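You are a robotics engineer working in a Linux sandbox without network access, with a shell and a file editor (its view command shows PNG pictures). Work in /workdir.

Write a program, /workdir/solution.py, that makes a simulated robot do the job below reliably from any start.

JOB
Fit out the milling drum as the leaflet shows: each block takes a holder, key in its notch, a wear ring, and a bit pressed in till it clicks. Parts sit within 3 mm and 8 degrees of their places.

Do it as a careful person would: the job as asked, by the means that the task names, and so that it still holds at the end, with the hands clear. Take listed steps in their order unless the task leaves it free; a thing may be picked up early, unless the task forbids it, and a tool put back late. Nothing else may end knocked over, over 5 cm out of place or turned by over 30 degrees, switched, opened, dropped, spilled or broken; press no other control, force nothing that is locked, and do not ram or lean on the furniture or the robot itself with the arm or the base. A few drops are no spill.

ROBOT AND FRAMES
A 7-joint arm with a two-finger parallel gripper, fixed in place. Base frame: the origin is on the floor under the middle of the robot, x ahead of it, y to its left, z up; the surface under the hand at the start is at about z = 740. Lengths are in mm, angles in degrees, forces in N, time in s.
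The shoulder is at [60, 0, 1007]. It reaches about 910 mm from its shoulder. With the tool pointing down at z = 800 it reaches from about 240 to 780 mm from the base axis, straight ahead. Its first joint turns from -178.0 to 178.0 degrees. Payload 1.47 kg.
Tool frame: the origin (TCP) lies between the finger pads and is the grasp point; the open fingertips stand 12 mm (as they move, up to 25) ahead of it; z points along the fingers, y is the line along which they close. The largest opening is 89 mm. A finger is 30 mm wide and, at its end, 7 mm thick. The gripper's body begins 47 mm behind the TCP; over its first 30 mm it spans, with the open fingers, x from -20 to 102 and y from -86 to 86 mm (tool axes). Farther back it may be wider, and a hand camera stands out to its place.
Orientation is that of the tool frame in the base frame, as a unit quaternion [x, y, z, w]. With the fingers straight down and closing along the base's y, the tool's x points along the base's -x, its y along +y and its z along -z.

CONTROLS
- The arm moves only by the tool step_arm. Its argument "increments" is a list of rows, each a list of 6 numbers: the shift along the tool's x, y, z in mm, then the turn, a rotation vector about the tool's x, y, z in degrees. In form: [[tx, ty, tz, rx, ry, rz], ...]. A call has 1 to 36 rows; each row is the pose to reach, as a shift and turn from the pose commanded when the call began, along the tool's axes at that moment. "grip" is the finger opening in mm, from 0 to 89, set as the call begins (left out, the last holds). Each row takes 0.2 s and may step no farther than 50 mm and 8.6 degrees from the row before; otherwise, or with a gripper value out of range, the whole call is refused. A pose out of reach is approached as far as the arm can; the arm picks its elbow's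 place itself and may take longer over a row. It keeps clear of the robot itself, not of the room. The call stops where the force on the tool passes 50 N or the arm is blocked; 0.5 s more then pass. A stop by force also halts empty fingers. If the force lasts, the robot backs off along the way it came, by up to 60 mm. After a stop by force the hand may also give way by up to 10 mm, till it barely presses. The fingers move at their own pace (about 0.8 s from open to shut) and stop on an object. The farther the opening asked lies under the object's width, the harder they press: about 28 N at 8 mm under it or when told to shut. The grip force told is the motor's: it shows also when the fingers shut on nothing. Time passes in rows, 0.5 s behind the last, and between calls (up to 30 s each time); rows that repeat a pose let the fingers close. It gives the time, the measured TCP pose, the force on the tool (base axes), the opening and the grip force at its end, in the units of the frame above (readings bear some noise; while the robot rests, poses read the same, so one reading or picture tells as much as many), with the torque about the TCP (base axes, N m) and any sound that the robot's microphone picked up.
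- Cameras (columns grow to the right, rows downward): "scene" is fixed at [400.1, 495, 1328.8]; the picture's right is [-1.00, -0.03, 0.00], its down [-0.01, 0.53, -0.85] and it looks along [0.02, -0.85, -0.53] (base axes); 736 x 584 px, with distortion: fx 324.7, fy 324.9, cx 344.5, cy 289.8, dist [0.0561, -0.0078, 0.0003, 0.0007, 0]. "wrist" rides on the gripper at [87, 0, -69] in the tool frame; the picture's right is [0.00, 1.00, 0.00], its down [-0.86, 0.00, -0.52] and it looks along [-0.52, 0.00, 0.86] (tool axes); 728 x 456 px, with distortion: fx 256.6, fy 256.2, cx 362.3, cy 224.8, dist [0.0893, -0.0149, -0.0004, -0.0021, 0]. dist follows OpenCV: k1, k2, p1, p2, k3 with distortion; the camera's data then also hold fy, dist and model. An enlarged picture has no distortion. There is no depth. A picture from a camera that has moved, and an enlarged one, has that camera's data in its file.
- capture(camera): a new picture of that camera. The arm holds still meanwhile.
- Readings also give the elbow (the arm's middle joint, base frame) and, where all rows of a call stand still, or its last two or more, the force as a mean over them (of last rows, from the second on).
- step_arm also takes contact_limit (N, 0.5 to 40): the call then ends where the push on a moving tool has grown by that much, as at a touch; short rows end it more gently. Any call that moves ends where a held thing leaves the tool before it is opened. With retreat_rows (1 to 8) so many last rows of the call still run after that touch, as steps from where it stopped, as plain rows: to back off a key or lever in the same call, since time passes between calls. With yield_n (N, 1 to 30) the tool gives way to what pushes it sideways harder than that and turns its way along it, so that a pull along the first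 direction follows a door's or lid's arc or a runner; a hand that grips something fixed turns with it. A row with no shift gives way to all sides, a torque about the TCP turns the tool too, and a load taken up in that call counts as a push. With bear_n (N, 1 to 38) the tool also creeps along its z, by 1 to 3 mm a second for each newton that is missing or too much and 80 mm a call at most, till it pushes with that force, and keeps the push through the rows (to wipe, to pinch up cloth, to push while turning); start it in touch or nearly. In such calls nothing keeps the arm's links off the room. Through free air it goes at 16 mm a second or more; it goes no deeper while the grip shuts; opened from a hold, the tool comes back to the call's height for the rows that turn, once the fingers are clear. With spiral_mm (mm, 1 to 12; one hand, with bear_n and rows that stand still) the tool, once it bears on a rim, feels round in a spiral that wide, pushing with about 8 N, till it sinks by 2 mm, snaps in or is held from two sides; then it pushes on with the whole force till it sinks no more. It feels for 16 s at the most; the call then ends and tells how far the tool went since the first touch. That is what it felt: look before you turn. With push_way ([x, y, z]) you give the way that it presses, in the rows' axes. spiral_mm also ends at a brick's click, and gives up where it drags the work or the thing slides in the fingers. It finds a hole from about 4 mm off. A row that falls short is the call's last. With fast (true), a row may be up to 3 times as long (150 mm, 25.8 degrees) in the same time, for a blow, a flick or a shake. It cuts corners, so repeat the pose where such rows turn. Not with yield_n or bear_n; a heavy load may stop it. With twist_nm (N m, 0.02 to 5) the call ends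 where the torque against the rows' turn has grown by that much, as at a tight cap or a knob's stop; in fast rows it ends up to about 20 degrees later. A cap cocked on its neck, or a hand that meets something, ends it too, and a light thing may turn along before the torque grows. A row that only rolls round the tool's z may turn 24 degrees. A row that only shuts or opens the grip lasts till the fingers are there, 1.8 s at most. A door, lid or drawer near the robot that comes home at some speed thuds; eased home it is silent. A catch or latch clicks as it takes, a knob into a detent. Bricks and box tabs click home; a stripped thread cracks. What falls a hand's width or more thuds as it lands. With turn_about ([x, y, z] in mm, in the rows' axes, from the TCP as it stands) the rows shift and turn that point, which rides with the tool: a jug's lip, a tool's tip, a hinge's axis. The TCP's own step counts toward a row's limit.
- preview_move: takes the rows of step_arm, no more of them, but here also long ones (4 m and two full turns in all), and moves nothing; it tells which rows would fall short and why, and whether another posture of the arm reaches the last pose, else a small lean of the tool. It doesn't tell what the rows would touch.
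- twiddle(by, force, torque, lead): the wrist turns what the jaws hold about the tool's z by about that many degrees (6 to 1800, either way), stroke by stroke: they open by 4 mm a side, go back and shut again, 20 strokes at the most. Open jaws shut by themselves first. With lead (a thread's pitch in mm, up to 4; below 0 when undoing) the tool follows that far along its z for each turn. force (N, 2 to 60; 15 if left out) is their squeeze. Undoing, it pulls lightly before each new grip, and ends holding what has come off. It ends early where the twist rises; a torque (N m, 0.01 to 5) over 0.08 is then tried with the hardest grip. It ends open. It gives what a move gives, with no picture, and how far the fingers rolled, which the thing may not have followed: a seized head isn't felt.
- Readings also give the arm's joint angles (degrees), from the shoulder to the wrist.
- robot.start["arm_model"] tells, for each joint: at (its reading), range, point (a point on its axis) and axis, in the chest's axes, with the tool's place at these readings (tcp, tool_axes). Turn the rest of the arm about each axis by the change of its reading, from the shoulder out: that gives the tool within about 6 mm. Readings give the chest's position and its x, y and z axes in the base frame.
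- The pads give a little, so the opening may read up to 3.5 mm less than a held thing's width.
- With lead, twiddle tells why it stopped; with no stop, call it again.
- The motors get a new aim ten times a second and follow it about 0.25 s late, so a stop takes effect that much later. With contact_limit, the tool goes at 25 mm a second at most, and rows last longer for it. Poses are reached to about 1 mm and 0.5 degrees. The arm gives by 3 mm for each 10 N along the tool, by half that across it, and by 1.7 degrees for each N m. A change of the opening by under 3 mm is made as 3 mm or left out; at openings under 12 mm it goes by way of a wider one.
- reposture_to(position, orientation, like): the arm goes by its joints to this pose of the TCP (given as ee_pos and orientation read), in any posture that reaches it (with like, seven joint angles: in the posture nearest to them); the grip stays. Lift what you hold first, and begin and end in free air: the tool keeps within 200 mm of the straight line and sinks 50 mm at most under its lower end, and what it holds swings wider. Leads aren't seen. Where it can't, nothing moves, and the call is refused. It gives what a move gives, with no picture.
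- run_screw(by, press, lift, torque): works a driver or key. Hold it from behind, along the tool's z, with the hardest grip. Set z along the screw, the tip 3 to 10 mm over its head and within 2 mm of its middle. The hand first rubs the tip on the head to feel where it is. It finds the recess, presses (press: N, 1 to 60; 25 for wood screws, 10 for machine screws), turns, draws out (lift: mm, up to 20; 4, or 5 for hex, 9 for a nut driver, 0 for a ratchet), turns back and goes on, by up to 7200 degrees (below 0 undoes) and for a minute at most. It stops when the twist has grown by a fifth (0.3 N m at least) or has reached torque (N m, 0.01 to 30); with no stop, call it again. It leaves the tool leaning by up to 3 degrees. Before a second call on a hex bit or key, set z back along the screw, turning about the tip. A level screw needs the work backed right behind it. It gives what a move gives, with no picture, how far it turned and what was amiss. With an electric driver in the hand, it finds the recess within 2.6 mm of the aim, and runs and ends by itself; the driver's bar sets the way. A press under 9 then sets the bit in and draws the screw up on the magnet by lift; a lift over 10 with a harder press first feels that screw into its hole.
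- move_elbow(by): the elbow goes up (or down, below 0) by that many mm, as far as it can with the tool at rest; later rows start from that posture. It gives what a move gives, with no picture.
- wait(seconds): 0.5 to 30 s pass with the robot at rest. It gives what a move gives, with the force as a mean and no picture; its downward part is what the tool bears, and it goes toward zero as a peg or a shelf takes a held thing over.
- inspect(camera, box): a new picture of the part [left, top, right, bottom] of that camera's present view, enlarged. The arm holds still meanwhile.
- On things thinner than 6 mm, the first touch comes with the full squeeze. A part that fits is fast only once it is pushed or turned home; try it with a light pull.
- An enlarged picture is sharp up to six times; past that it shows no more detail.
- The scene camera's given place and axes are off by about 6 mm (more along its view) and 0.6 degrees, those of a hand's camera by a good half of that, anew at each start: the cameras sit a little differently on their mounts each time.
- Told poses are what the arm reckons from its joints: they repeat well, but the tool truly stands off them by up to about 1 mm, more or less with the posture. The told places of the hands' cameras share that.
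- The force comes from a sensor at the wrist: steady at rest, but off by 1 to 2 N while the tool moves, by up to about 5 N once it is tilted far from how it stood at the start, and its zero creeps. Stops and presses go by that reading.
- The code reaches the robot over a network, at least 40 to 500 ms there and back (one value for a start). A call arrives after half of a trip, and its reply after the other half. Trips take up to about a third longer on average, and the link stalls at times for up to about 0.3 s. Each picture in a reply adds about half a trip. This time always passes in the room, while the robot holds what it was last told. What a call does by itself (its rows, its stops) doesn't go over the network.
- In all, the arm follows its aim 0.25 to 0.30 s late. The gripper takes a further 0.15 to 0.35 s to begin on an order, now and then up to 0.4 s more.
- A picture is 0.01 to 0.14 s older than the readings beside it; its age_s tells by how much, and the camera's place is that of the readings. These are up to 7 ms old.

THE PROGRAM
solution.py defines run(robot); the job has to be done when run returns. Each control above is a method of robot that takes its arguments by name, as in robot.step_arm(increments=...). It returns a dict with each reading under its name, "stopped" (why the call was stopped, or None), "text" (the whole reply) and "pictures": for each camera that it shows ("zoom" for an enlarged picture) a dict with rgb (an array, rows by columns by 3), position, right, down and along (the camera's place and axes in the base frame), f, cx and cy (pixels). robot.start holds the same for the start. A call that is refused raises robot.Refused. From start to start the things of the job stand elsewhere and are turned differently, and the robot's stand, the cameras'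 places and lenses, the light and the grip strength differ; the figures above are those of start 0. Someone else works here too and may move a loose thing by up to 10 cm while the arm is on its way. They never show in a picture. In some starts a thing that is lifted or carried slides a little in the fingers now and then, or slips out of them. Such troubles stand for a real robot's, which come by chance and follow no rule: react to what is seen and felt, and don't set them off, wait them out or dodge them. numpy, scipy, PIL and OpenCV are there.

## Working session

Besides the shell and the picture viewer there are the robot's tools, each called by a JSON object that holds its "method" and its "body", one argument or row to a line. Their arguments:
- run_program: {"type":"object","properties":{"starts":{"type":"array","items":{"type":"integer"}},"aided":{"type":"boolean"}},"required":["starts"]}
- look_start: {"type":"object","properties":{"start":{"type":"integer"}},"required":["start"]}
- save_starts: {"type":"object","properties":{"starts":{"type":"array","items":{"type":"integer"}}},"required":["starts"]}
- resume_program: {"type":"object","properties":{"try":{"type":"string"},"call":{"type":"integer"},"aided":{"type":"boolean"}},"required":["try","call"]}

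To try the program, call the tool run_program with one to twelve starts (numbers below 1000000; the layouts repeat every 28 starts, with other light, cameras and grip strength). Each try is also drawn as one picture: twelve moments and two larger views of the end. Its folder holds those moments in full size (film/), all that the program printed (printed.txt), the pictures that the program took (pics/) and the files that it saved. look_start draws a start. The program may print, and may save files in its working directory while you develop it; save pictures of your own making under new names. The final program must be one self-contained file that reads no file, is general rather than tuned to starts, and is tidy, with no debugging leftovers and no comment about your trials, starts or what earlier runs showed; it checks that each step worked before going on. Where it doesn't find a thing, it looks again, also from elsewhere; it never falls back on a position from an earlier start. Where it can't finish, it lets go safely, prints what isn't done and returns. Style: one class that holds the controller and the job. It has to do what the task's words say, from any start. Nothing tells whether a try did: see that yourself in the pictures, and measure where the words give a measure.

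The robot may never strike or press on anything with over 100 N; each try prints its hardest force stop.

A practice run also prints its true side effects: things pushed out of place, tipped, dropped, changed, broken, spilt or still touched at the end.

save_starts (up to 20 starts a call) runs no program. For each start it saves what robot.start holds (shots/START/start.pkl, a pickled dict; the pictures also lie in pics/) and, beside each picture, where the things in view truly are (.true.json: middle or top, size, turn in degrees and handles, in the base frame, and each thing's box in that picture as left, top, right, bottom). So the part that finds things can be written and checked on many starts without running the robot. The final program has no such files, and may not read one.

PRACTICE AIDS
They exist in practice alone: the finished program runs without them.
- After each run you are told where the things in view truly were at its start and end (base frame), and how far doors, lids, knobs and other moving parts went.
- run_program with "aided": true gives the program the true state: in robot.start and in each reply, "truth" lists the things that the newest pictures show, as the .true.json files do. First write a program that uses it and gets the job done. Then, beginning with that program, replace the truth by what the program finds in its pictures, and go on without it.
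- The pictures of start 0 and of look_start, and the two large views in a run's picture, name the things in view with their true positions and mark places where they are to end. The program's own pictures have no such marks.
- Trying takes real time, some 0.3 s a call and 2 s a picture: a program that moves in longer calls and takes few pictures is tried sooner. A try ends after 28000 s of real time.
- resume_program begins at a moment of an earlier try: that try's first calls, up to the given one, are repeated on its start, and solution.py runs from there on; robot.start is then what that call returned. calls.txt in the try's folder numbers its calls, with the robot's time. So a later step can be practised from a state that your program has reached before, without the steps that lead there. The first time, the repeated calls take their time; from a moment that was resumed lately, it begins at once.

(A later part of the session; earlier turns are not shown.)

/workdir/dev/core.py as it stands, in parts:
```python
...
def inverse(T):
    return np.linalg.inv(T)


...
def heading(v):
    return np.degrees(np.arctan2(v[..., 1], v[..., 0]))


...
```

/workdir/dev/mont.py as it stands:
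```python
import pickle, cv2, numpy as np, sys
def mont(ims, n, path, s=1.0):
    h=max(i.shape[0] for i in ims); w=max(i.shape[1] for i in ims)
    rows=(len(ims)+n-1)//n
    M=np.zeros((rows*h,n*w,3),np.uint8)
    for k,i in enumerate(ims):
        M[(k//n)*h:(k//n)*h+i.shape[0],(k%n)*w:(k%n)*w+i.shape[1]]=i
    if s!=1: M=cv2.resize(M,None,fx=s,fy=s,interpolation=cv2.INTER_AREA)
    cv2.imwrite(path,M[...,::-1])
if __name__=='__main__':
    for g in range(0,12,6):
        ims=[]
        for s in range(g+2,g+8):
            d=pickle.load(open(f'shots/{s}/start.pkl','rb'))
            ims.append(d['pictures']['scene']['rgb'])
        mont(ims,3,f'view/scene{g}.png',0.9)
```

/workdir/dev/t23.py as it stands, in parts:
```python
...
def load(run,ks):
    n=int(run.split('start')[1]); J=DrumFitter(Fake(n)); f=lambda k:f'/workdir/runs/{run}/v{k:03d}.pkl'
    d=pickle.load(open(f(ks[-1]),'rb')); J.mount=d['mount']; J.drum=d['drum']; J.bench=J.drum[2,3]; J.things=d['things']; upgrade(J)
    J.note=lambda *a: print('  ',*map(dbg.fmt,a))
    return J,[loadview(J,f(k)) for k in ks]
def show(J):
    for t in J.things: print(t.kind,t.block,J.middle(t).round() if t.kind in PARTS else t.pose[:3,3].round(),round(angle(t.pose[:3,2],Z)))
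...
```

{"method": "run_program", "body": {
  "starts": [104,105,106,107,108,109,110,111]
}}

```text
start 104: the program ran to its end; ended at 2319 s after 1175 calls; force stops 0; side effects: wj holder4 was dropped, not set down; wj holder2 was dropped, not set down; wj tooth1 was dropped, not set down; picture: runs/038_start104/film.png
truly, at the start (base frame, mm): bit holder middle [349.0, 164.0, 781.0], turned -23.0 degrees; wear ring middle [323.0, -54.0, 745.0], turned -33.0 degrees; bit holder middle [476.0, 244.0, 791.0], turned 60.0 degrees; wear ring middle [490.0, -453.0, 745.0], turned 109.0 degrees; bit holder middle [628.0, 207.0, 781.0], turned -99.0 degrees; wear ring middle [381.0, -261.0, 745.0], turned -169.0 degrees; bit holder middle [622.0, 285.0, 781.0], turned 131.0 degrees; wear ring middle [395.0, -180.0, 745.0], turned 114.0 degrees; cutter bit middle [596.0, -315.0, 788.0], turned -164.0 degrees; cutter bit middle [437.0, -354.0, 759.0], turned -95.0 degrees; cutter bit middle [435.0, -173.0, 760.0], turned -88.0 degrees; cutter bit middle [703.0, -231.0, 789.0], turned 65.0 degrees
truly, at the end (base frame, mm): bit holder middle [443.0, 170.0, 879.0], turned -90.0 degrees; wear ring middle [541.0, -71.0, 892.0], turned -18.0 degrees; bit holder middle [516.0, 10.0, 865.0], turned -92.0 degrees; wear ring middle [462.0, 90.0, 911.0], turned 67.0 degrees; bit holder middle [551.0, -70.0, 853.0], turned -90.0 degrees; wear ring middle [381.0, -261.0, 745.0], turned -169.0 degrees; bit holder middle [479.0, 90.0, 874.0], turned -91.0 degrees; wear ring middle [395.0, -180.0, 745.0], turned 114.0 degrees; cutter bit middle [458.0, 90.0, 919.0], turned 128.0 degrees; cutter bit middle [437.0, -354.0, 759.0], turned -95.0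 degrees; cutter bit middle [435.0, -173.0, 760.0], turned -88.0 degrees; cutter bit middle [539.0, -70.0, 902.0], turned -23.0 degrees; bit block middle [614.0, -227.0, 760.0], turned -71.0 degrees
Setback: the holder isn't in its seat.
Setback: the holder slipped out (test).
Setback: the holder isn't where it was.
Setback: the ring isn't where it was.
Setback: the ring isn't where it was.
Setback: found no way to take a ring.
Setback: had to look for a ring.
Setback: had to look for a ring.
Setback: had to look for a ring.
Setback: had to look for a ring.
Setback: had to look for a ring.
Setback: had to look for a ring.
Setback: had to look for a ring.
Setback: had to look for a ring.
Setback: had to look for a ring.
Setback: had to look for a ring.
Setback: had to look for a ring.
Setback: had to look for a ring.
Setback: had to look for a ring.
Setback: had to look for a ring.
Setback: had to look for a ring.
Setback: the bit slipped out (test).
Setback: the bit slipped out of the fingers.
Setback: the bit slipped out of the fingers.
Not done: the ring of block 2, the ring of block 4, the bit of block 2, the bit of block 4.

start 105: the program ran to its end; ended at 1231 s after 828 calls; force stops 0; side effects: wj ring2 was dropped, not set down; wj tooth1 was dropped, not set down; wj ring3 was dropped, not set down; wj ring1 was dropped, not set down; picture: runs/038_start105/film.png
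truly, at the start (base frame, mm): bit holder middle [597.0, 425.0, 781.0], turned 14.0 degrees; wear ring middle [330.0, -275.0, 745.0], turned 66.0 degrees; bit holder middle [628.0, 261.0, 781.0], turned -153.0 degrees; wear ring middle [374.0, -178.0, 745.0], turned 93.0 degrees; bit holder middle [283.0, 224.0, 781.0], turned -170.0 degrees; wear ring middle [412.0, -366.0, 745.0], turned 47.0 degrees; bit holder middle [494.0, 559.0, 781.0], turned -96.0 degrees; wear ring middle [332.0, -73.0, 745.0], turned -159.0 degrees; cutter bit middle [359.0, 22.0, 759.0], turned 83.0 degrees; cutter bit middle [643.0, -239.0, 759.0], turned 15.0 degrees; cutter bit middle [310.0, -166.0, 759.0], turned -79.0 degrees; cutter bit middle [298.0, -114.0, 759.0], turned 102.0 degrees; holder block middle [460.0, 435.0, 758.0], turned -90.0 degrees
truly, at the end (base frame, mm): bit holder middle [516.0, 60.0, 865.0], turned -90.0 degrees; wear ring middle [502.0, 60.0, 903.0], turned 109.0 degrees; bit holder middle [443.0, 220.0, 879.0], turned -90.0 degrees; wear ring middle [541.0, -20.0, 892.0], turned 22.0 degrees; bit holder middle [550.0, -20.0, 852.0], turned -90.0 degrees; wear ring middle [463.0, 140.0, 911.0], turned 124.0 degrees; bit holder middle [479.0, 140.0, 874.0], turned -90.0 degrees; wear ring middle [422.0, 220.0, 914.0], turned -72.0 degrees; cutter bit middle [417.0, 220.0, 922.0], turned -84.0 degrees; cutter bit middle [539.0, -20.0, 901.0], turned -80.0 degrees; cutter bit middle [499.0, 60.0, 913.0], turned 135.0 degrees; cutter bit middle [458.0, 140.0, 919.0], turned -54.0 degrees; bit block middle [541.0, -196.0, 760.0], turned -112.0 degrees
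Setback: the holder isn't where it was.
Setback: the holder slipped out of the fingers.
Setback: the ring slipped out (test).
Setback: the ring slipped out of the fingers.
Setback: the ring slipped out (test).
Setback: the ring slipped out (test).
Setback: the bit slipped out of the fingers.
Setback: the bit slipped out of the fingers.
Setback: the bit isn't in its seat.
The drum is fitted out.

start 106: the program ran to its end; ended at 5643 s after 2050 calls; force stops 0; side effects: wj holder1 on the floor; picture: runs/038_start106/film.png
truly, at the start (base frame, mm): bit holder middle [124.0, 496.0, 781.0], turned 123.0 degrees; wear ring middle [519.0, 20.0, 745.0], turned -157.0 degrees; bit holder middle [228.0, 483.0, 781.0], turned 172.0 degrees; wear ring middle [629.0, 378.0, 745.0], turned 142.0 degrees; bit holder middle [227.0, 279.0, 781.0], turned 89.0 degrees; wear ring middle [350.0, 184.0, 745.0], turned -168.0 degrees; bit holder middle [209.0, 685.0, 781.0], turned 23.0 degrees; wear ring middle [778.0, -24.0, 745.0], turned 132.0 degrees; cutter bit middle [490.0, -8.0, 759.0], turned -172.0 degrees; cutter bit middle [611.0, -85.0, 759.0], turned 136.0 degrees; cutter bit middle [533.0, 144.0, 759.0], turned -77.0 degrees; cutter bit middle [784.0, 211.0, 759.0], turned -49.0 degrees; bit block middle [665.0, 132.0, 760.0], turned -36.0 degrees
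truly, at the end (base frame, mm): wear ring middle [519.0, 20.0, 745.0], turned -157.0 degrees; bit holder middle [545.0, 304.0, 852.0], turned -45.0 degrees; wear ring middle [538.0, 298.0, 892.0], turned 144.0 degrees; bit holder middle [299.0, 398.0, 879.0], turned -46.0 degrees; wear ring middle [454.0, 327.0, 904.0], turned 172.0 degrees; bit holder middle [463.0, 336.0, 865.0], turned -46.0 degrees; wear ring middle [778.0, -24.0, 745.0], turned 132.0 degrees; cutter bit middle [490.0, -8.0, 759.0], turned -172.0 degrees; cutter bit middle [611.0, -85.0, 759.0], turned 136.0 degrees; cutter bit middle [847.0, 101.0, 759.0], turned -93.0 degrees
Setback: the holder isn't where it was.
Setback: the holder slipped out of the fingers.
Setback: the arm didn't get where it was sent (the arm is in its own way).
Setback: the holder isn't in its seat.
Setback: the holder isn't where it was.
Setback: the holder isn't where it was.
Setback: had to look for a holder.
Setback: had to look for a holder.
Setback: had to look for a holder.
Setback: had to look for a holder.
Setback: had to look for a holder.
Setback: had to look for a holder.
Setback: the ring isn't where it was.
Setback: found no way to take a ring.
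Setback: found no way to take a ring.
Setback: found no way to take a ring.
Setback: found no way to take a ring.
Setback: found no way to take a ring.
Setback: found no way to take a ring.
Setback: found no way to take a ring.
Setback: found no way to take a ring.
Setback: the bit isn't where it was.
Setback: the bit isn't where it was.
Setback: the bit isn't where it was.
Setback: the bit isn't where it was.
Setback: the bit isn't where it was.
Setback: the bit isn't where it was.
Setback: the bit slipped out (test).
Setback: found no way to take a bit.
Setback: found no way to take a bit.
Setback: found no way to take a bit.
Setback: found no way to take a bit.
Setback: found no way to take a bit.
Setback: found no way to take a bit.
Setback: found no way to take a bit.
Setback: found no way to take a bit.
Setback: found no way to take a bit.
Setback: found no way to take a bit.
Setback: found no way to take a bit.
Not done: the holder of block 3, the ring of block 3, the ring of block 4, the bit of block 1, the bit of block 2, the bit of block 3, the bit of block 4.

start 107: the program ran to its end; ended at 1234 s after 726 calls; force stops 0; side effects: wj holder2 on the floor; picture: runs/038_start107/film.png
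truly, at the start (base frame, mm): bit holder middle [474.0, 317.0, 781.0], turned -81.0 degrees; wear ring middle [486.0, -345.0, 745.0], turned -145.0 degrees; bit holder middle [409.0, 237.0, 781.0], turned 142.0 degrees; wear ring middle [432.0, 8.0, 745.0], turned 162.0 degrees; bit holder middle [422.0, 118.0, 781.0], turned -167.0 degrees; wear ring middle [428.0, -87.0, 745.0], turned 155.0 degrees; bit holder middle [431.0, 508.0, 781.0], turned -79.0 degrees; wear ring middle [771.0, -279.0, 745.0], turned 57.0 degrees; cutter bit middle [546.0, -149.0, 759.0], turned -172.0 degrees; cutter bit middle [644.0, -293.0, 759.0], turned -51.0 degrees; cutter bit middle [576.0, -276.0, 759.0], turned -56.0 degrees; cutter bit middle [419.0, -230.0, 759.0], turned 140.0 degrees; holder block middle [560.0, 435.0, 758.0], turned -90.0 degrees
truly, at the end (base frame, mm): bit holder middle [616.0, 60.0, 865.0], turned -90.0 degrees; wear ring middle [602.0, 60.0, 903.0], turned -41.0 degrees; wear ring middle [642.0, -20.0, 892.0], turned 144.0 degrees; bit holder middle [651.0, -20.0, 853.0], turned -90.0 degrees; wear ring middle [723.0, -120.0, 753.0], turned 112.0 degrees; bit holder middle [579.0, 140.0, 874.0], turned -90.0 degrees; wear ring middle [562.0, 140.0, 911.0], turned -167.0 degrees; cutter bit middle [546.0, -149.0, 759.0], turned -172.0 degrees; cutter bit middle [558.0, 140.0, 920.0], turned 70.0 degrees; cutter bit middle [599.0, 60.0, 913.0], turned -83.0 degrees; cutter bit middle [640.0, -20.0, 902.0], turned -82.0 degrees; leaflet middle [855.0, 54.0, 873.0], turned -97.0 degrees; bit block middle [634.0, -180.0, 760.0], turned -92.0 degrees
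Setback: the holder slipped out (test).
Setback: had to look for a holder.
Setback: had to look for a holder.
Setback: had to look for a holder.
Setback: had to look for a holder.
Setback: had to look for a holder.
Setback: had to look for a holder.
Setback: had to look for a holder.
Setback: had to look for a holder.
Setback: had to look for a holder.
Setback: the ring doesn't sit right.
Setback: the ring isn't where it was.
Not done: the holder of block 4, the ring of block 4, the bit of block 4.

start 108: the program ran to its end; ended at 2024 s after 848 calls; force stops 0; side effects: wj holder1 on the floor; wj tooth1 was dropped, not set down; wj holder3 was dropped, not set down; wj holder1 was dropped, not set down; picture: runs/038_start108/film.png
truly, at the start (base frame, mm): bit holder middle [71.0, 429.0, 781.0], turned 167.0 degrees; wear ring middle [290.0, 237.0, 745.0], turned 11.0 degrees; bit holder middle [168.0, 629.0, 781.0], turned 139.0 degrees; wear ring middle [634.0, 178.0, 745.0], turned -120.0 degrees; bit holder middle [194.0, 340.0, 781.0], turned -152.0 degrees; wear ring middle [510.0, 12.0, 745.0], turned -176.0 degrees; bit holder middle [158.0, 753.0, 781.0], turned 114.0 degrees; wear ring middle [470.0, 162.0, 745.0], turned -150.0 degrees; cutter bit middle [697.0, 206.0, 759.0], turned -113.0 degrees; cutter bit middle [467.0, 163.0, 764.0], turned -107.0 degrees; cutter bit middle [572.0, 152.0, 759.0], turned -86.0 degrees; cutter bit middle [626.0, 373.0, 759.0], turned -26.0 degrees; holder block middle [53.0, 668.0, 758.0], turned -45.0 degrees
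truly, at the end (base frame, mm): bit holder middle [-1151.0, 109.0, 20.0], turned -65.0 degrees; wear ring middle [432.0, 404.0, 892.0], turned 88.0 degrees; bit holder middle [439.0, 410.0, 852.0], turned -44.0 degrees; wear ring middle [348.0, 433.0, 903.0], turned -102.0 degrees; wear ring middle [510.0, 12.0, 745.0], turned -176.0 degrees; bit holder middle [357.0, 442.0, 865.0], turned -45.0 degrees; wear ring middle [470.0, 162.0, 745.0], turned -150.0 degrees; cutter bit middle [540.0, 404.0, 759.0], turned -63.0 degrees; cutter bit middle [430.0, 403.0, 902.0], turned 29.0 degrees; cutter bit middle [572.0, 152.0, 759.0], turned -86.0 degrees; cutter bit middle [346.0, 431.0, 913.0], turned 87.0 degrees; bit block middle [559.0, 260.0, 760.0], turned -59.0 degrees; leaflet middle [487.0, 659.0, 873.0], turned -59.0 degrees
Setback: the holder slipped out of the fingers.
Setback: the holder slipped out (test).
Setback: had to look for a holder.
Setback: had to look for a holder.
Setback: had to look for a holder.
Setback: had to look for a holder.
Setback: had to look for a holder.
Setback: had to look for a holder.
Setback: had to look for a holder.
Setback: had to look for a holder.
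Setback: had to look for a holder.
Setback: had to look for a holder.
Setback: had to look for a holder.
Setback: had to look for a holder.
Setback: had to look for a holder.
Setback: had to look for a holder.
Setback: had to look for a holder.
Setback: had to look for a holder.
Setback: had to look for a holder.
Setback: had to look for a holder.
Setback: the bit slipped out of the fingers.
Setback: the bit slipped out (test).
Setback: the fingers didn't get a true hold of the bit.
Not done: the holder of block 3, the holder of block 4, the ring of block 3, the ring of block 4, the bit of block 3, the bit of block 4.

start 109: the program ran to its end; ended at 1440 s after 992 calls; force stops 0; side effects: wj holder4 was dropped, not set down; wj ring2 was dropped, not set down; wj holder2 was dropped, not set down; picture: runs/038_start109/film.png
truly, at the start (base frame, mm): bit holder middle [393.0, 208.0, 781.0], turned 27.0 degrees; wear ring middle [359.0, -375.0, 745.0], turned -72.0 degrees; bit holder middle [534.0, 321.0, 781.0], turned 139.0 degrees; wear ring middle [476.0, -234.0, 745.0], turned 115.0 degrees; bit holder middle [617.0, 484.0, 781.0], turned 58.0 degrees; wear ring middle [523.0, -403.0, 745.0], turned -55.0 degrees; bit holder middle [373.0, 464.0, 781.0], turned -33.0 degrees; wear ring middle [385.0, -245.0, 745.0], turned -149.0 degrees; cutter bit middle [344.0, -99.0, 759.0], turned 44.0 degrees; cutter bit middle [725.0, -312.0, 759.0], turned -164.0 degrees; cutter bit middle [645.0, -191.0, 759.0], turned 17.0 degrees; cutter bit middle [463.0, -295.0, 759.0], turned -74.0 degrees; holder block middle [433.0, 351.0, 758.0], turned -98.0 degrees
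truly, at the end (base frame, mm): bit holder middle [424.0, 128.0, 761.0], turned -179.0 degrees; wear ring middle [512.0, 90.0, 911.0], turned -42.0 degrees; bit holder middle [566.0, 10.0, 865.0], turned -89.0 degrees; wear ring middle [591.0, -70.0, 892.0], turned 139.0 degrees; bit holder middle [600.0, -70.0, 852.0], turned -90.0 degrees; wear ring middle [523.0, -403.0, 745.0], turned -55.0 degrees; bit holder middle [530.0, 90.0, 874.0], turned -91.0 degrees; wear ring middle [552.0, 10.0, 904.0], turned -61.0 degrees; cutter bit middle [508.0, 90.0, 919.0], turned 46.0 degrees; cutter bit middle [589.0, -70.0, 902.0], turned -89.0 degrees; cutter bit middle [645.0, -191.0, 759.0], turned 17.0 degrees; cutter bit middle [549.0, 10.0, 913.0], turned 37.0 degrees; leaflet middle [870.0, 150.0, 873.0], turned -88.0 degrees; bit block middle [590.0, -285.0, 760.0], turned -90.0 degrees
Setback: the holder isn't where it was.
Setback: the holder slipped out (test).
Setback: the holder slipped out (test).
Setback: the holder isn't where it was.
Setback: the holder slipped out (test).
Setback: the holder slipped out (test).
Setback: couldn't make out the holder's key.
Setback: couldn't make out the holder's key.
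Setback: couldn't make out the holder's key.
Setback: couldn't make out the holder's key.
Setback: couldn't make out the holder's key.
Setback: couldn't make out the holder's key.
Setback: couldn't make out the holder's key.
Setback: couldn't make out the holder's key.
Setback: couldn't make out the holder's key.
Setback: the ring doesn't sit right.
Setback: the ring isn't where it was.
Setback: the ring slipped out of the fingers.
Setback: the ring slipped out of the fingers.
Not done: the holder of block 4, the ring of block 4, the bit of block 4.

start 110: the program ran to its end; ended at 2488 s after 1151 calls; force stops 0; side effects: wj ring4 was dropped, not set down; wj tooth2 was dropped, not set down; wj ring3 was dropped, not set down; wj holder3 was dropped, not set down; wj tooth4 was dropped, not set down; picture: runs/038_start110/film.png
truly, at the start (base frame, mm): bit holder middle [145.0, 638.0, 781.0], turned -109.0 degrees; wear ring middle [663.0, 54.0, 745.0], turned -36.0 degrees; bit holder middle [257.0, 425.0, 781.0], turned 149.0 degrees; wear ring middle [492.0, 163.0, 745.0], turned 8.0 degrees; bit holder middle [136.0, 476.0, 781.0], turned 118.0 degrees; wear ring middle [836.0, 20.0, 745.0], turned 75.0 degrees; bit holder middle [81.0, 554.0, 781.0], turned -123.0 degrees; wear ring middle [636.0, 174.0, 745.0], turned -7.0 degrees; cutter bit middle [738.0, -10.0, 759.0], turned 100.0 degrees; cutter bit middle [684.0, 190.0, 759.0], turned -44.0 degrees; cutter bit middle [572.0, -18.0, 759.0], turned 168.0 degrees; cutter bit middle [654.0, 414.0, 759.0], turned -78.0 degrees
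truly, at the end (base frame, mm): bit holder middle [534.0, 336.0, 865.0], turned -45.0 degrees; wear ring middle [525.0, 327.0, 903.0], turned 20.0 degrees; bit holder middle [615.0, 304.0, 852.0], turned -45.0 degrees; wear ring middle [609.0, 298.0, 892.0], turned 23.0 degrees; bit holder middle [369.0, 398.0, 879.0], turned -46.0 degrees; wear ring middle [1192.0, 131.0, 762.0], turned 129.0 degrees; bit holder middle [452.0, 367.0, 874.0], turned -45.0 degrees; wear ring middle [440.0, 355.0, 911.0], turned 116.0 degrees; cutter bit middle [608.0, 297.0, 902.0], turned -59.0 degrees; cutter bit middle [688.0, 369.0, 759.0], turned 121.0 degrees; cutter bit middle [523.0, 325.0, 913.0], turned -83.0 degrees; cutter bit middle [437.0, 352.0, 921.0], turned 0.0 degrees; bit block middle [760.0, 145.0, 760.0], turned -45.0 degrees; leaflet middle [712.0, 613.0, 873.0], turned -52.0 degrees
Setback: the holder slipped out of the fingers.
Setback: the holder slipped out (test).
Setback: the fingers didn't get a true hold of the ring.
Setback: the ring isn't where it was.
Setback: the ring slipped out (test).
Setback: the bit slipped out (test).
Setback: the ring slipped out of the fingers.
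Setback: the ring isn't in its seat.
Setback: had to look for a ring.
Setback: had to look for a ring.
Setback: had to look for a ring.
Setback: had to look for a ring.
Setback: had to look for a ring.
Setback: had to look for a ring.
Setback: the bit slipped out of the fingers.
Setback: the bit slipped out of the fingers.
Setback: the bit slipped out (test).
Not done: the ring of block 4, the bit of block 4.

start 111: the program ran to its end; ended at 1241 s after 808 calls; force stops 0; side effects: wj ring1 was dropped, not set down; wj holder1 was dropped, not set down; wj ring2 was dropped, not set down; picture: runs/038_start111/film.png
truly, at the start (base frame, mm): bit holder middle [411.0, 372.0, 766.0], turned 46.0 degrees; wear ring middle [366.0, -101.0, 745.0], turned -12.0 degrees; bit holder middle [294.0, 347.0, 781.0], turned -59.0 degrees; wear ring middle [614.0, -17.0, 745.0], turned 117.0 degrees; bit holder middle [276.0, 486.0, 781.0], turned -86.0 degrees; wear ring middle [315.0, 26.0, 745.0], turned -148.0 degrees; bit holder middle [300.0, 165.0, 781.0], turned -126.0 degrees; wear ring middle [636.0, -152.0, 745.0], turned 86.0 degrees; cutter bit middle [258.0, -127.0, 759.0], turned -70.0 degrees; cutter bit middle [310.0, 73.0, 759.0], turned 93.0 degrees; cutter bit middle [238.0, -296.0, 759.0], turned -139.0 degrees; cutter bit middle [372.0, -313.0, 759.0], turned -135.0 degrees; holder block middle [419.0, 486.0, 758.0], turned -92.0 degrees; leaflet middle [747.0, 267.0, 873.0], turned -103.0 degrees
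truly, at the end (base frame, mm): bit holder middle [393.0, 270.0, 879.0], turned -90.0 degrees; wear ring middle [452.0, 110.0, 903.0], turned -79.0 degrees; bit holder middle [501.0, 30.0, 853.0], turned -90.0 degrees; wear ring middle [492.0, 30.0, 892.0], turned 127.0 degrees; bit holder middle [466.0, 110.0, 865.0], turned -89.0 degrees; wear ring middle [372.0, 270.0, 914.0], turned 53.0 degrees; bit holder middle [430.0, 190.0, 874.0], turned -90.0 degrees; wear ring middle [412.0, 190.0, 911.0], turned 71.0 degrees; cutter bit middle [367.0, 270.0, 922.0], turned -15.0 degrees; cutter bit middle [449.0, 110.0, 913.0], turned -22.0 degrees; cutter bit middle [408.0, 190.0, 919.0], turned 29.0 degrees; cutter bit middle [490.0, 30.0, 902.0], turned -79.0 degrees; leaflet middle [747.0, 267.0, 873.0], turned -103.0 degrees; bit block middle [490.0, -186.0, 760.0], turned -90.0 degrees
Setback: the holder slipped out (test).
Setback: the holder slipped out (test).
Setback: the ring doesn't sit right.
Setback: the ring isn't in its seat.
Setback: the ring isn't in its seat.
Setback: found no way to take a ring.
The drum is fitted out.
```

```bash
cd /workdir/dev; grep -h "slipped out" ../runs/038_start*/log.txt | cut -c1-120; python3 s.py 038 104 | grep -v "seated" | head -50
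```

```text
[168 v51] !!! the holder slipped out (test) [  8.  61. 259.]
[950 v333] !!! the bit slipped out (test) [ 70. -82. 288.]
[1009 v354] !!! the bit slipped out of the fingers [ 203. -174.  254.]
[1071 v375] !!! the bit slipped out of the fingers [187. -76. 212.]
[149 v42] !!! the holder slipped out of the fingers [  0. 430. 227.]
[282 v69] !!! the ring slipped out (test) [ -11. -228.  205.]
[344 v85] !!! the ring slipped out of the fingers [ -57. -355.  216.]
[392 v96] !!! the ring slipped out (test) [  12. -255.  239.]
[460 v112] !!! the ring slipped out (test) [  29. -212.  249.]
[687 v152] !!! the bit slipped out of the fingers [-164.  -53.   66.]
[710 v159] !!! the bit slipped out of the fingers [-164.  -49.   66.]
[117 v36] !!! the holder slipped out of the fingers [-60. 258. 232.]
[1551 v536] !!! the bit slipped out (test) [ -17. -154.  299.]
[85 v28] !!! the holder slipped out (test) [ -4.  -7. 262.]
[52 v21] !!! the holder slipped out of the fingers [-140.   24.  102.]
[137 v47] !!! the holder slipped out (test) [-21.  90. 278.]
[648 v267] !!! the bit slipped out of the fingers [  83. -454.  217.]
[704 v286] !!! the bit slipped out (test) [  58. -223.  238.]
[77 v29] !!! the holder slipped out (test) [ 50. 110. 252.]
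[152 v45] !!! the holder slipped out (test) [ 20. 230. 262.]
[252 v70] !!! the holder slipped out (test) [107. 337.  65.]
[284 v79] !!! the holder slipped out (test) [ 94. 332.  65.]
[784 v222] !!! the ring slipped out of the fingers [-114. -423.   51.]
[810 v229] !!! the ring slipped out of the fingers [ -88. -422.   49.]
[94 v28] !!! the holder slipped out of the fingers [-81. 341. 130.]
[139 v39] !!! the holder slipped out (test) [ -1. 175. 248.]
[387 v92] !!! the ring slipped out (test) [  8. -43. 270.]
[473 v118] !!! the bit slipped out (test) [130.  97. 243.]
[535 v139] !!! the ring slipped out of the fingers [   5. -234.   91.]
[904 v258] !!! the bit slipped out of the fingers [ 99.  -7. 185.]
[969 v279] !!! the bit slipped out of the fingers [209.  95.  63.]
[1043 v300] !!! the bit slipped out (test) [ -9. 200. 235.]
[180 v43] !!! the holder slipped out (test) [-21. 398. 105.]
[233 v56] !!! the holder slipped out (test) [  9. 226. 263.]
# 038_start104
   ( 81 [81 v27] plan fit holder at [620. 283. 741.] tilt 0 cost 0.7 pitch 15 w44 goal [534. 9. 829.] 0.9 )
[92] heard thud
[101 v30] check holder 1 0.22 [0.7 0.6 32.1] 0.78
[101 v30] !!! the holder isn't in its seat [90. -39. 286.]
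   ( 157 [157 v50] plan fit holder at [474. 245. 751.] tilt 0 cost 1.2 pitch 15 w44 goal [534. 9. 829.] 0.9 )
[168 v51] !!! the holder slipped out (test) [8. 61. 259.]
   ( 219 [219 v71] plan fit holder at [350. 165. 740.] tilt 0 cost 1.5 pitch 15 w44 goal [534. 9. 829.] 0.9 )
[225 v72] refit holder 0.16 [0.1 -0. 0.1][0. 0.1 -0. ]
[225 v72] !!! the holder isn't where it was [-141. 115. 129.]
   ( 291 [291 v87] plan fit holder at [281. 55. 762.] tilt 90 cost 3.1 pitch 45 w44 goal [469. 169. 848.] 0.8 )
[305 v89] in [0.8 -0.6 7.7][0.4 -0.3 -0.2] [-1.9, 0.5, -2.6]
[306 v89] on [0.7 -0.5 7.1][-0. -0.6 -0.5] [0.1, 1.0, -3.4]
[310 v89] notch -3 -0.61
[328 v94] key 21.65 21.00
[328 v94] plan shift holder at [817. 177. 763.] tilt 90 cost 28.1 pitch 135 w83 goal [770. 129. 762.] 0.0
[339 v96] in hand 0.58 [-4.3 0.8 -0.1][0.1 -0.5 -0.6]
[356 v99] refit holder 0.17 [-1.2 0.1 0.2][-0.6 2.6 -0. ]
[356 v99] second thoughts 0.76 [13.3 1.9 0. ][-0.5 -0. -0.7]
[360 v100] key 34.36 24.00
   ( 427 [401 v109] plan fit ring at [323. -54. 740.] tilt 0 cost 3.8 pitch 0 w44 goal [544. -71. 889.] 1.0 )
[436 v116] refit ring 0.00 [0. 0. 0.][-0. -0. -0.]
[436 v116] second thoughts 0.00 [-0. -0. 0.][-0.3 0.5 66.8]
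[436 v116] !!! the ring isn't where it was [-266. -381. 225.]
[466 v130] found [0, 1, 0]
[487 v136] refit ring 0.32 [1.1 -0.6 -0.2][4.2 4.7 -0. ]
[487 v136] second thoughts 0.58 [29.7 8.6 24.9][-57.8 -87.5 72.9]
[487 v136] !!! the ring isn't where it was [-234. -329. 224.]
[516 v150] suspect [381.83 -173.08 744.27] 0.77 [394.1 -184.3 736.7][-10.9 15.8 62.9]
[516 v150] found [0, 2, 0]
[521 v152] !!! found no way to take a ring [-4. -402. 102.]
[550 v166] suspect [381.83 -173.08 744.27] 0.82 [396.4 -180.1 740.3][0.7 -3.8 66. ]
[550 v166] found [0, 2, 0]
[557 v168] plan fit ring at [490. -453. 741.] tilt 1 cost 7.3 pitch 30 w44 goal [466. 89. 908.] 0.9
[597 v181] suspect [409.88 -188.98 744.27] 0.83 [395. -181.1 740.4][1. 4.4 68.6]
[597 v181] found [0, 2, 0]
[597 v181] !!! had to look for a ring [97. -411. 395.]
[617 v191] found [0, 2, 0]
[617 v191] !!! had to look for a ring [97. -409. 396.]
[637 v201] found [0, 2, 0]
[637 v201] !!! had to look for a ring [98. -409. 396.]
[657 v211] suspect [409.88 -188.98 744.27] 0.84 [394.8 -181. 740.8][1.8 4.9 66.7]
[657 v211] found [0, 2, 0]
[657 v211] !!! had to look for a ring [98. -409. 396.]
[677 v221] found [0, 2, 0]
[677 v221] !!! had to look for a ring [98. -410. 395.]
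[697 v231] suspect [381.81 -169.08 744.27] 0.83 [396.3 -180. 740.8][0.3 -4.3 66.1]
[697 v231] found [0, 2, 0]
[697 v231] !!! had to look for a ring [98. -409. 396.]
[717 v241] found [0, 2, 0]
```

```bash
cd /workdir/dev; cat t23.py vv.py; cat off.py | head -60
```

```text
from off import *
import dbg
def load(run,ks):
    n=int(run.split('start')[1]); J=DrumFitter(Fake(n)); f=lambda k:f'/workdir/runs/{run}/v{k:03d}.pkl'
    d=pickle.load(open(f(ks[-1]),'rb')); J.mount=d['mount']; J.drum=d['drum']; J.bench=J.drum[2,3]; J.things=d['things']; upgrade(J)
    J.note=lambda *a: print('  ',*map(dbg.fmt,a))
    return J,[loadview(J,f(k)) for k in ks]
def show(J):
    for t in J.things: print(t.kind,t.block,J.middle(t).round() if t.kind in PARTS else t.pose[:3,3].round(),round(angle(t.pose[:3,2],Z)))
if __name__=='__main__':
    J,vs=load('024_start6',range(278,288))
    J.forget(*J.loose(*SHAPES)); J.forget(J.fitted('ring',0),J.fitted('ring',3))
    old=J.try_part
    def tp(kind,starts,views):
        print(kind,apply(starts[0],Z*MIDDLE[kind]).round(),len(J.nearest_views(views,apply(starts[0],Z*MIDDLE[kind]))),end=''); return old(kind,starts,views)
    J.try_part=tp
    t=time.time(); J.find_things(vs); print(time.time()-t); show(J)
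"""vv.py RUNDIR ncol scale n... : montage of recorded views"""
import sys,pickle,cv2,os
sys.path.insert(0,'/workdir/dev')
from mont import mont
D=sys.argv[1]; D=D if D.startswith('/') else '/workdir/runs/'+D; ims=[]
for n in sys.argv[4:]:
    n=int(n); f=f'{D}/show{n:03d}.png'
    im=cv2.imread(f)[...,::-1].copy() if os.path.exists(f) else cv2.imdecode(pickle.load(open(f'{D}/v{n:03d}.pkl','rb'))['png'],1)
    s=float(sys.argv[3]); im=cv2.resize(im,None,fx=s,fy=s,interpolation=cv2.INTER_AREA); cv2.putText(im,str(n),(5,22),0,0.7,(255,0,255),2); ims.append(im)
mont(ims,int(sys.argv[2]),'/workdir/view/a.png')
import pickle, json, sys, time, glob
sys.path.insert(0,'/workdir/dev')
from core import *
from mont import mont
np.set_printoptions(suppress=True,precision=2,linewidth=170)
class Fake:
    class Refused(Exception): pass
    def __init__(s,n): s.start=pickle.load(open(f'/workdir/shots/{n%28}/start.pkl','rb'))
def truth(n):
    T={}
    for c in ['scene','wrist']:
        for t in json.load(open(f'/workdir/shots/{n%28}/pics/000_{c}.true.json'))['things']:
            T[(t['name'],tuple(t['centre']))]=t
    return list(T.values())
def dots(J,v,P,im=None,col=(255,0,255),r=10):
    im=v.rgb.copy() if im is None else im
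    for u in J.pixels(v.camera,v.lens,P[:,:3]):
        if abs(u).max()<2000: cv2.circle(im,(int(u[0]*16),int(u[1]*16)),r,col,-1,cv2.LINE_AA,4)
    return im
def loadview(J,path):
    d=pickle.load(open(path,'rb')); pic=dict(d['pic'],rgb=cv2.imdecode(d['png'],1))
    J.tool=d['tool']; J.opening=d['opening']; v=J.view(pic,d['on_hand']); v.d=d; return v
def survey(n):
    D=[d for d in sorted(glob.glob(f'/workdir/runs/01[0-3]_start{n}')) if len(glob.glob(d+'/v*.pkl'))>8][-1]
    F=sorted(glob.glob(D+'/v*.pkl')); J=DrumFitter(Fake(n)); d=pickle.load(open(F[-1],'rb')); J.mount=d['mount']; J.drum=d['drum']; J.bench=J.drum[2,3]
    vs=[loadview(J,f) for f in F[1:]]
    J.raw=[v for v in vs if 'dist' in v.lens]; vs=[v for v in vs if 'dist' not in v.lens]
    J.calib=vs[:-5]; J.row=vs[-5:]; return J
def mosaic(J,views,s=1.0,z=10,xr=(480,-260),yr=(640,-640)):
    B,A=np.meshgrid(np.arange(*yr,-s),np.arange(*xr,-s)); P=apply(J.drum,np.stack([A,B,0*A+z],-1).reshape(-1,3)).reshape(*A.shape,3)
    out=np.zeros(A.shape+(3,)); best=np.full(A.shape,1e9)
    for v in views:
        c=J.sample(v,v.rgb.astype('f4'),P); d=np.linalg.norm(P-v.camera[:3,3],axis=-1)+(500 if 'dist' in v.lens else 0)
        m=np.isfinite(c[...,0])&(d<best); out[m]=c[m]; best[m]=d[m]
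    return out.astype('u1')
def record(n):
    D=[d for d in sorted(glob.glob(f'/workdir/runs/*_start{n}')) if glob.glob(d+'/rec.pkl')][-1]
    rec=pickle.load(open(D+'/rec.pkl','rb')); J=DrumFitter(Fake(n)); f=lambda k:f'{D}/v{k:03d}.pkl'
    d=pickle.load(open(f(rec['row'][-1]),'rb')); J.mount=d['mount']; J.drum=d['drum']; J.bench=J.drum[2,3]
    J.calib=[loadview(J,f(k)) for k in rec['calib']]; J.row=[loadview(J,f(k)) for k in rec['row']]
    J.close=[(T,[loadview(J,f(k)) for k in ks]) for T,ks in rec['close']]; J.raw=[]
    return J
def scene(n):
    import os
    J=record(n); f=f'/workdir/dev/cache/{n}.pkl'
    if os.path.exists(f): J.things=pickle.load(open(f,'rb'))
    else:
        J.find_things(J.row+J.calib[1:]); os.makedirs('/workdir/dev/cache',exist_ok=True); pickle.dump(J.things,open(f,'wb'))
    return J
def state(run,call):
    n=int(run.split('start')[1]); J=DrumFitter(Fake(n)); J.__dict__.update(pickle.load(open(f'/workdir/runs/{run}/state{call:03d}.pkl','rb'))); return upgrade(J)
def upgrade(J):
    for t in J.things:
        if not hasattr(t,'mark'): t.mark=1.0
    return J
```

```bash
cd /workdir/dev; cat > t50.py <<'E'
from t23 import *
J,vs=load(sys.argv[1],[int(a) for a in sys.argv[2:]]); show(J); print(J.drum[:3,3],heading(J.drum[:3,0]))
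E
python3 t50.py 038_start104 116; grep -n "v1[0-2][0-9]\]" ../runs/038_start104/log.txt | grep -v "seat\|in hand" | cut -c1-150 | head -20;  python3 vv.py 038_start104 3 0.6 115 116 135 136 151 152
```

```text
bit None [ 437. -361.  759.] 89
bit None [ 430. -170.  763.] 76
bit None [ 703. -232.  796.] 0
bit None [ 597. -316.  796.] 1
holder 0 [551. -71. 863.] 16
ring 0 [542. -71. 894.] 16
ring None [ 489. -454.  746.] 1
ring None [ 381. -261.  745.] 0
ring None [ 396. -180.  746.] 1
holder 2 [478.  89. 884.] 28
leaflet None [ 223. -399.  740.] 0
holder stand None [461. 384. 740.] 0
bit stand None [ 614. -227.  740.] 0
holder 1 [515.   9. 875.] 22
holder 3 [440. 169. 889.] 34
[491.04  49.31 740.26] 0.2027915131934059
144:[360 v100] refit holder 0.65 [-0. -0.  0.][ 0. -0.  0.]
145:[360 v100] key 34.36 24.00
146:[360 v100] refit holder 0.78 [ 0.1 -0.1  0.1][-0.1 -0.2  3.1]
148:[360 v100] plan fit holder at [768. 142. 763.] tilt 90 cost 2.4 pitch 75 w44 goal [534.   9. 829.] 0.9
149:[366 v101] refit holder 0.72 [ 0.1  0.  -0. ][0.1 0.1 0. ]
150:[367 v101] down [-0.3  0.7 -0.2][-0.3 -0.2 -0.1] None
151:[368 v101] grip 43.60 44.00 [-0.3, 0.7, 1.4]
152:[369 v101] lift 43.60 [0.1, 0.6, -5.1] None [ 0.  0. 30.]
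155:[376 v102] in [0.8 0.1 0.2][ 0.1 -0.2 -0.1] [-1.4, 1.6, -5.4]
156:[379 v103] refit holder 0.87 [ 0.3  0.3 -0.2][-0.1  0.3 -0. ]
159:[388 v105] check holder 3 0.78 [ 0.8 -0.  -0. ] 0.31
161:[388 v105] check holder 2 0.79 [0.9 0.1 0.1] 0.53
163:[395 v107] check holder 1 0.82 [ 0.9  0.  -0. ] 0.23
165:[395 v107] check holder 0 0.80 [ 0.2  0.5 -0.2] 0.24
166:[401 v109] refit ring 0.86 [-0.8 -0.6 -1.1][ 0.4  2.2 -0. ]
168:[401 v109] plan fit ring at [323. -54. 740.] tilt 0 cost 3.8 pitch 0 w44 goal [544. -71. 889.] 1.0
169:[407 v110] refit ring 0.82 [0.  0.5 0.2][-0.1  0.   0. ]
170:[408 v110] down [-0.1 -0.7  0.5][ 0.1  0.1 -0.3] None
171:[409 v110] grip 43.90 44.00 [0.1, 0.6, 0.7]
172:[410 v110] lift 43.90 [-0.2, 0.6, -0.1] None [ 21. -21.  30.]
```

View /workdir/view/a.png

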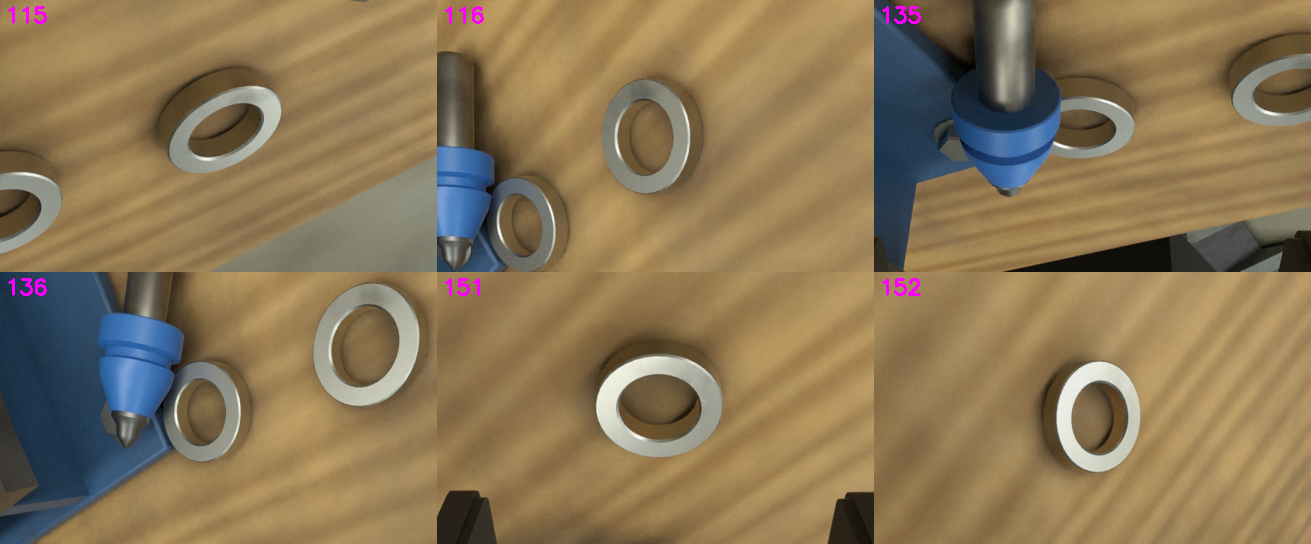

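```bash
cd /workdir/dev; cat > t51.py <<'E'
from off import *
import os,re
for d in sorted(glob.glob('/workdir/runs/03[5-9]_start*')):
    F=sorted(glob.glob(d+'/v*.pkl')); last=None; out=[]
    for f in F[17::3]:
        x=pickle.load(open(f,'rb')); D=inverse(x['drum']); cur=[]
        for k in ('leaflet','holder stand','bit stand'):
            t=[t for t in x['things'] if t.kind==k]
            cur.append(np.r_[(D@t[0].pose)[:2,3],heading((D@t[0].pose)[:3,0]) if k=='leaflet' else 0] if t else np.full(3,-999))
        cur=np.array(cur)
        if (cur==-999).all(): continue
        if last is None or np.abs(cur-last).max()>12: out.append(os.path.basename(f)[:4]+' '+' '.join(str(c[:3 if i==0 else 2].round().astype(int).tolist()) for i,c in enumerate(cur))); last=cur
    if len(out)>1 or '-999' in out[0] or not 100<last[0,0]<330: print(d.split('/')[-1],' | '.join(out))
E
python3 t51.py | cut -c1-420
```

```text
036_start83 v018 [215, 137, -13] [-21, 336] [48, -335] | v099 [236, 150, -16] [-21, 336] [48, -335]
038_start104 v018 [272, 35, -12] [-29, 335] [122, -277] | v066 [-269, -448, 2] [-29, 335] [122, -277]
038_start106 v018 [251, -46, 1] [0, 383] [22, -328] | v090 [-265, -445, 2] [0, 383] [22, -328] | v552 [-267, -426, 1] [0, 383] [24, -332] | v573 [-267, -448, 1] [0, 384] [24, -332]
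```

```bash
cd /workdir/dev; python3 s.py 038 109 | grep -v "seated" | cut -c1-130 | sed -n 1,32p; grep "key" ../runs/038_start109/log.txt | sed -n 8,24p | cut -c1-100
```

```text
# 038_start109
[40 v19] second thoughts 0.54 [0. 0. -0.][0. -0. -0.]
[45 v20] refit holder 0.10 [-0. 0. 0.][-0. -0. -0.]
[45 v20] !!! the holder isn't where it was [-130. -10. 158.]
   ( 68 [68 v28] plan fit holder at [532. 318. 740.] tilt 0 cost 1.1 pitch 0 w44 goal [614. -70. 814.] 1.0 )
[77] heard thud
[77 v29] !!! the holder slipped out (test) [50. 110. 252.]
   ( 141 [141 v44] plan fit holder at [375. 465. 740.] tilt 0 cost 0.6 pitch 15 w44 goal [583. 9. 828.] 0.9 )
[152 v45] !!! the holder slipped out (test) [20. 230. 262.]
[184 v54] refit holder 0.09 [-4.5 -1.8 -0.1][-5.2 3.3 0. ]
[184 v54] second thoughts 0.23 [30.4 -32. 77. ][-121.4 -2.3 47.4]
[184 v54] !!! the holder isn't where it was [-126. 138. 179.]
[242 v69] plan shift holder at [627. 412. 762.] tilt 90 cost 8.8 pitch -90 w44 goal [626. 430. 765.] 0.0
[252 v70] !!! the holder slipped out (test) [107. 337. 65.]
[274 v78] plan shift holder at [591. 415. 762.] tilt 90 cost 8.7 pitch -90 w44 goal [626. 430. 764.] 0.0
[284 v79] !!! the holder slipped out (test) [94. 332. 65.]
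[310 v87] plan shift holder at [581. 433. 762.] tilt 90 cost 5.5 pitch -75 w44 goal [629. 380. 740.] 1.0
   ( 363 [346 v93] plan fit holder at [630. 379. 740.] tilt 0 cost 0.6 pitch 15 w44 goal [551. 89. 839.] 0.9 )
[379 v100] key 0.30 0.00
[381 v101] key 0.51 0.00
[383 v102] key 0.86 0.00
[383 v102] !!! couldn't make out the holder's key [-223. 151. 90.]
[408 v110] key 3.06 72.00
[410 v111] key 0.95 30.00
[412 v112] key 1.55 0.00
[412 v112] !!! couldn't make out the holder's key [-222. 151. 90.]
[437 v120] key 2.67 72.00
[439 v121] key 0.33 30.00
[441 v122] key 0.50 0.00
[441 v122] !!! couldn't make out the holder's key [-222. 151. 91.]
[466 v130] key 1.98 72.00
[468 v131] key 1.28 30.00
[346 v93] key 49.58 0.00
[379 v100] key 0.30 0.00
[381 v101] key 0.51 0.00
[383 v102] key 0.86 0.00
[383 v102] !!! couldn't make out the holder's key [-223.  151.   90.]
[408 v110] key 3.06 72.00
[410 v111] key 0.95 30.00
[412 v112] key 1.55 0.00
[412 v112] !!! couldn't make out the holder's key [-222.  151.   90.]
[437 v120] key 2.67 72.00
[439 v121] key 0.33 30.00
[441 v122] key 0.50 0.00
[441 v122] !!! couldn't make out the holder's key [-222.  151.   91.]
[466 v130] key 1.98 72.00
[468 v131] key 1.28 30.00
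[470 v132] key 1.22 0.00
[470 v132] !!! couldn't make out the holder's key [-222.  151.   91.]
```

```bash
cd /workdir/dev; python3 vv.py 038_start109 3 0.55 97 98 99 100 101 102; grep "v9[6-9]\]\|v10[0-2]\]" ../runs/038_start109/log.txt | cut -c1-120
```

```text
[363 v96] refit holder 0.80 [ 0.5 -0.4  0.1][-0.   0.1 -0. ]
[377 v99] refit holder 0.74 [ 0.   0.5 -0.3][ 0.4 -0.1  0. ]
[379 v100] refit holder 0.69 [-0. -0. -0.][ 0. -0. -0.]
[379 v100] key 0.30 0.00
[381 v101] refit holder 0.69 [-0. -0. -0.][ 0. -0. -0.]
[381 v101] key 0.51 0.00
[383 v102] refit holder 0.71 [-0. -0. -0.][-0. -0. -0.]
[383 v102] key 0.86 0.00
[383 v102] !!! couldn't make out the holder's key [-223.  151.   90.]
```

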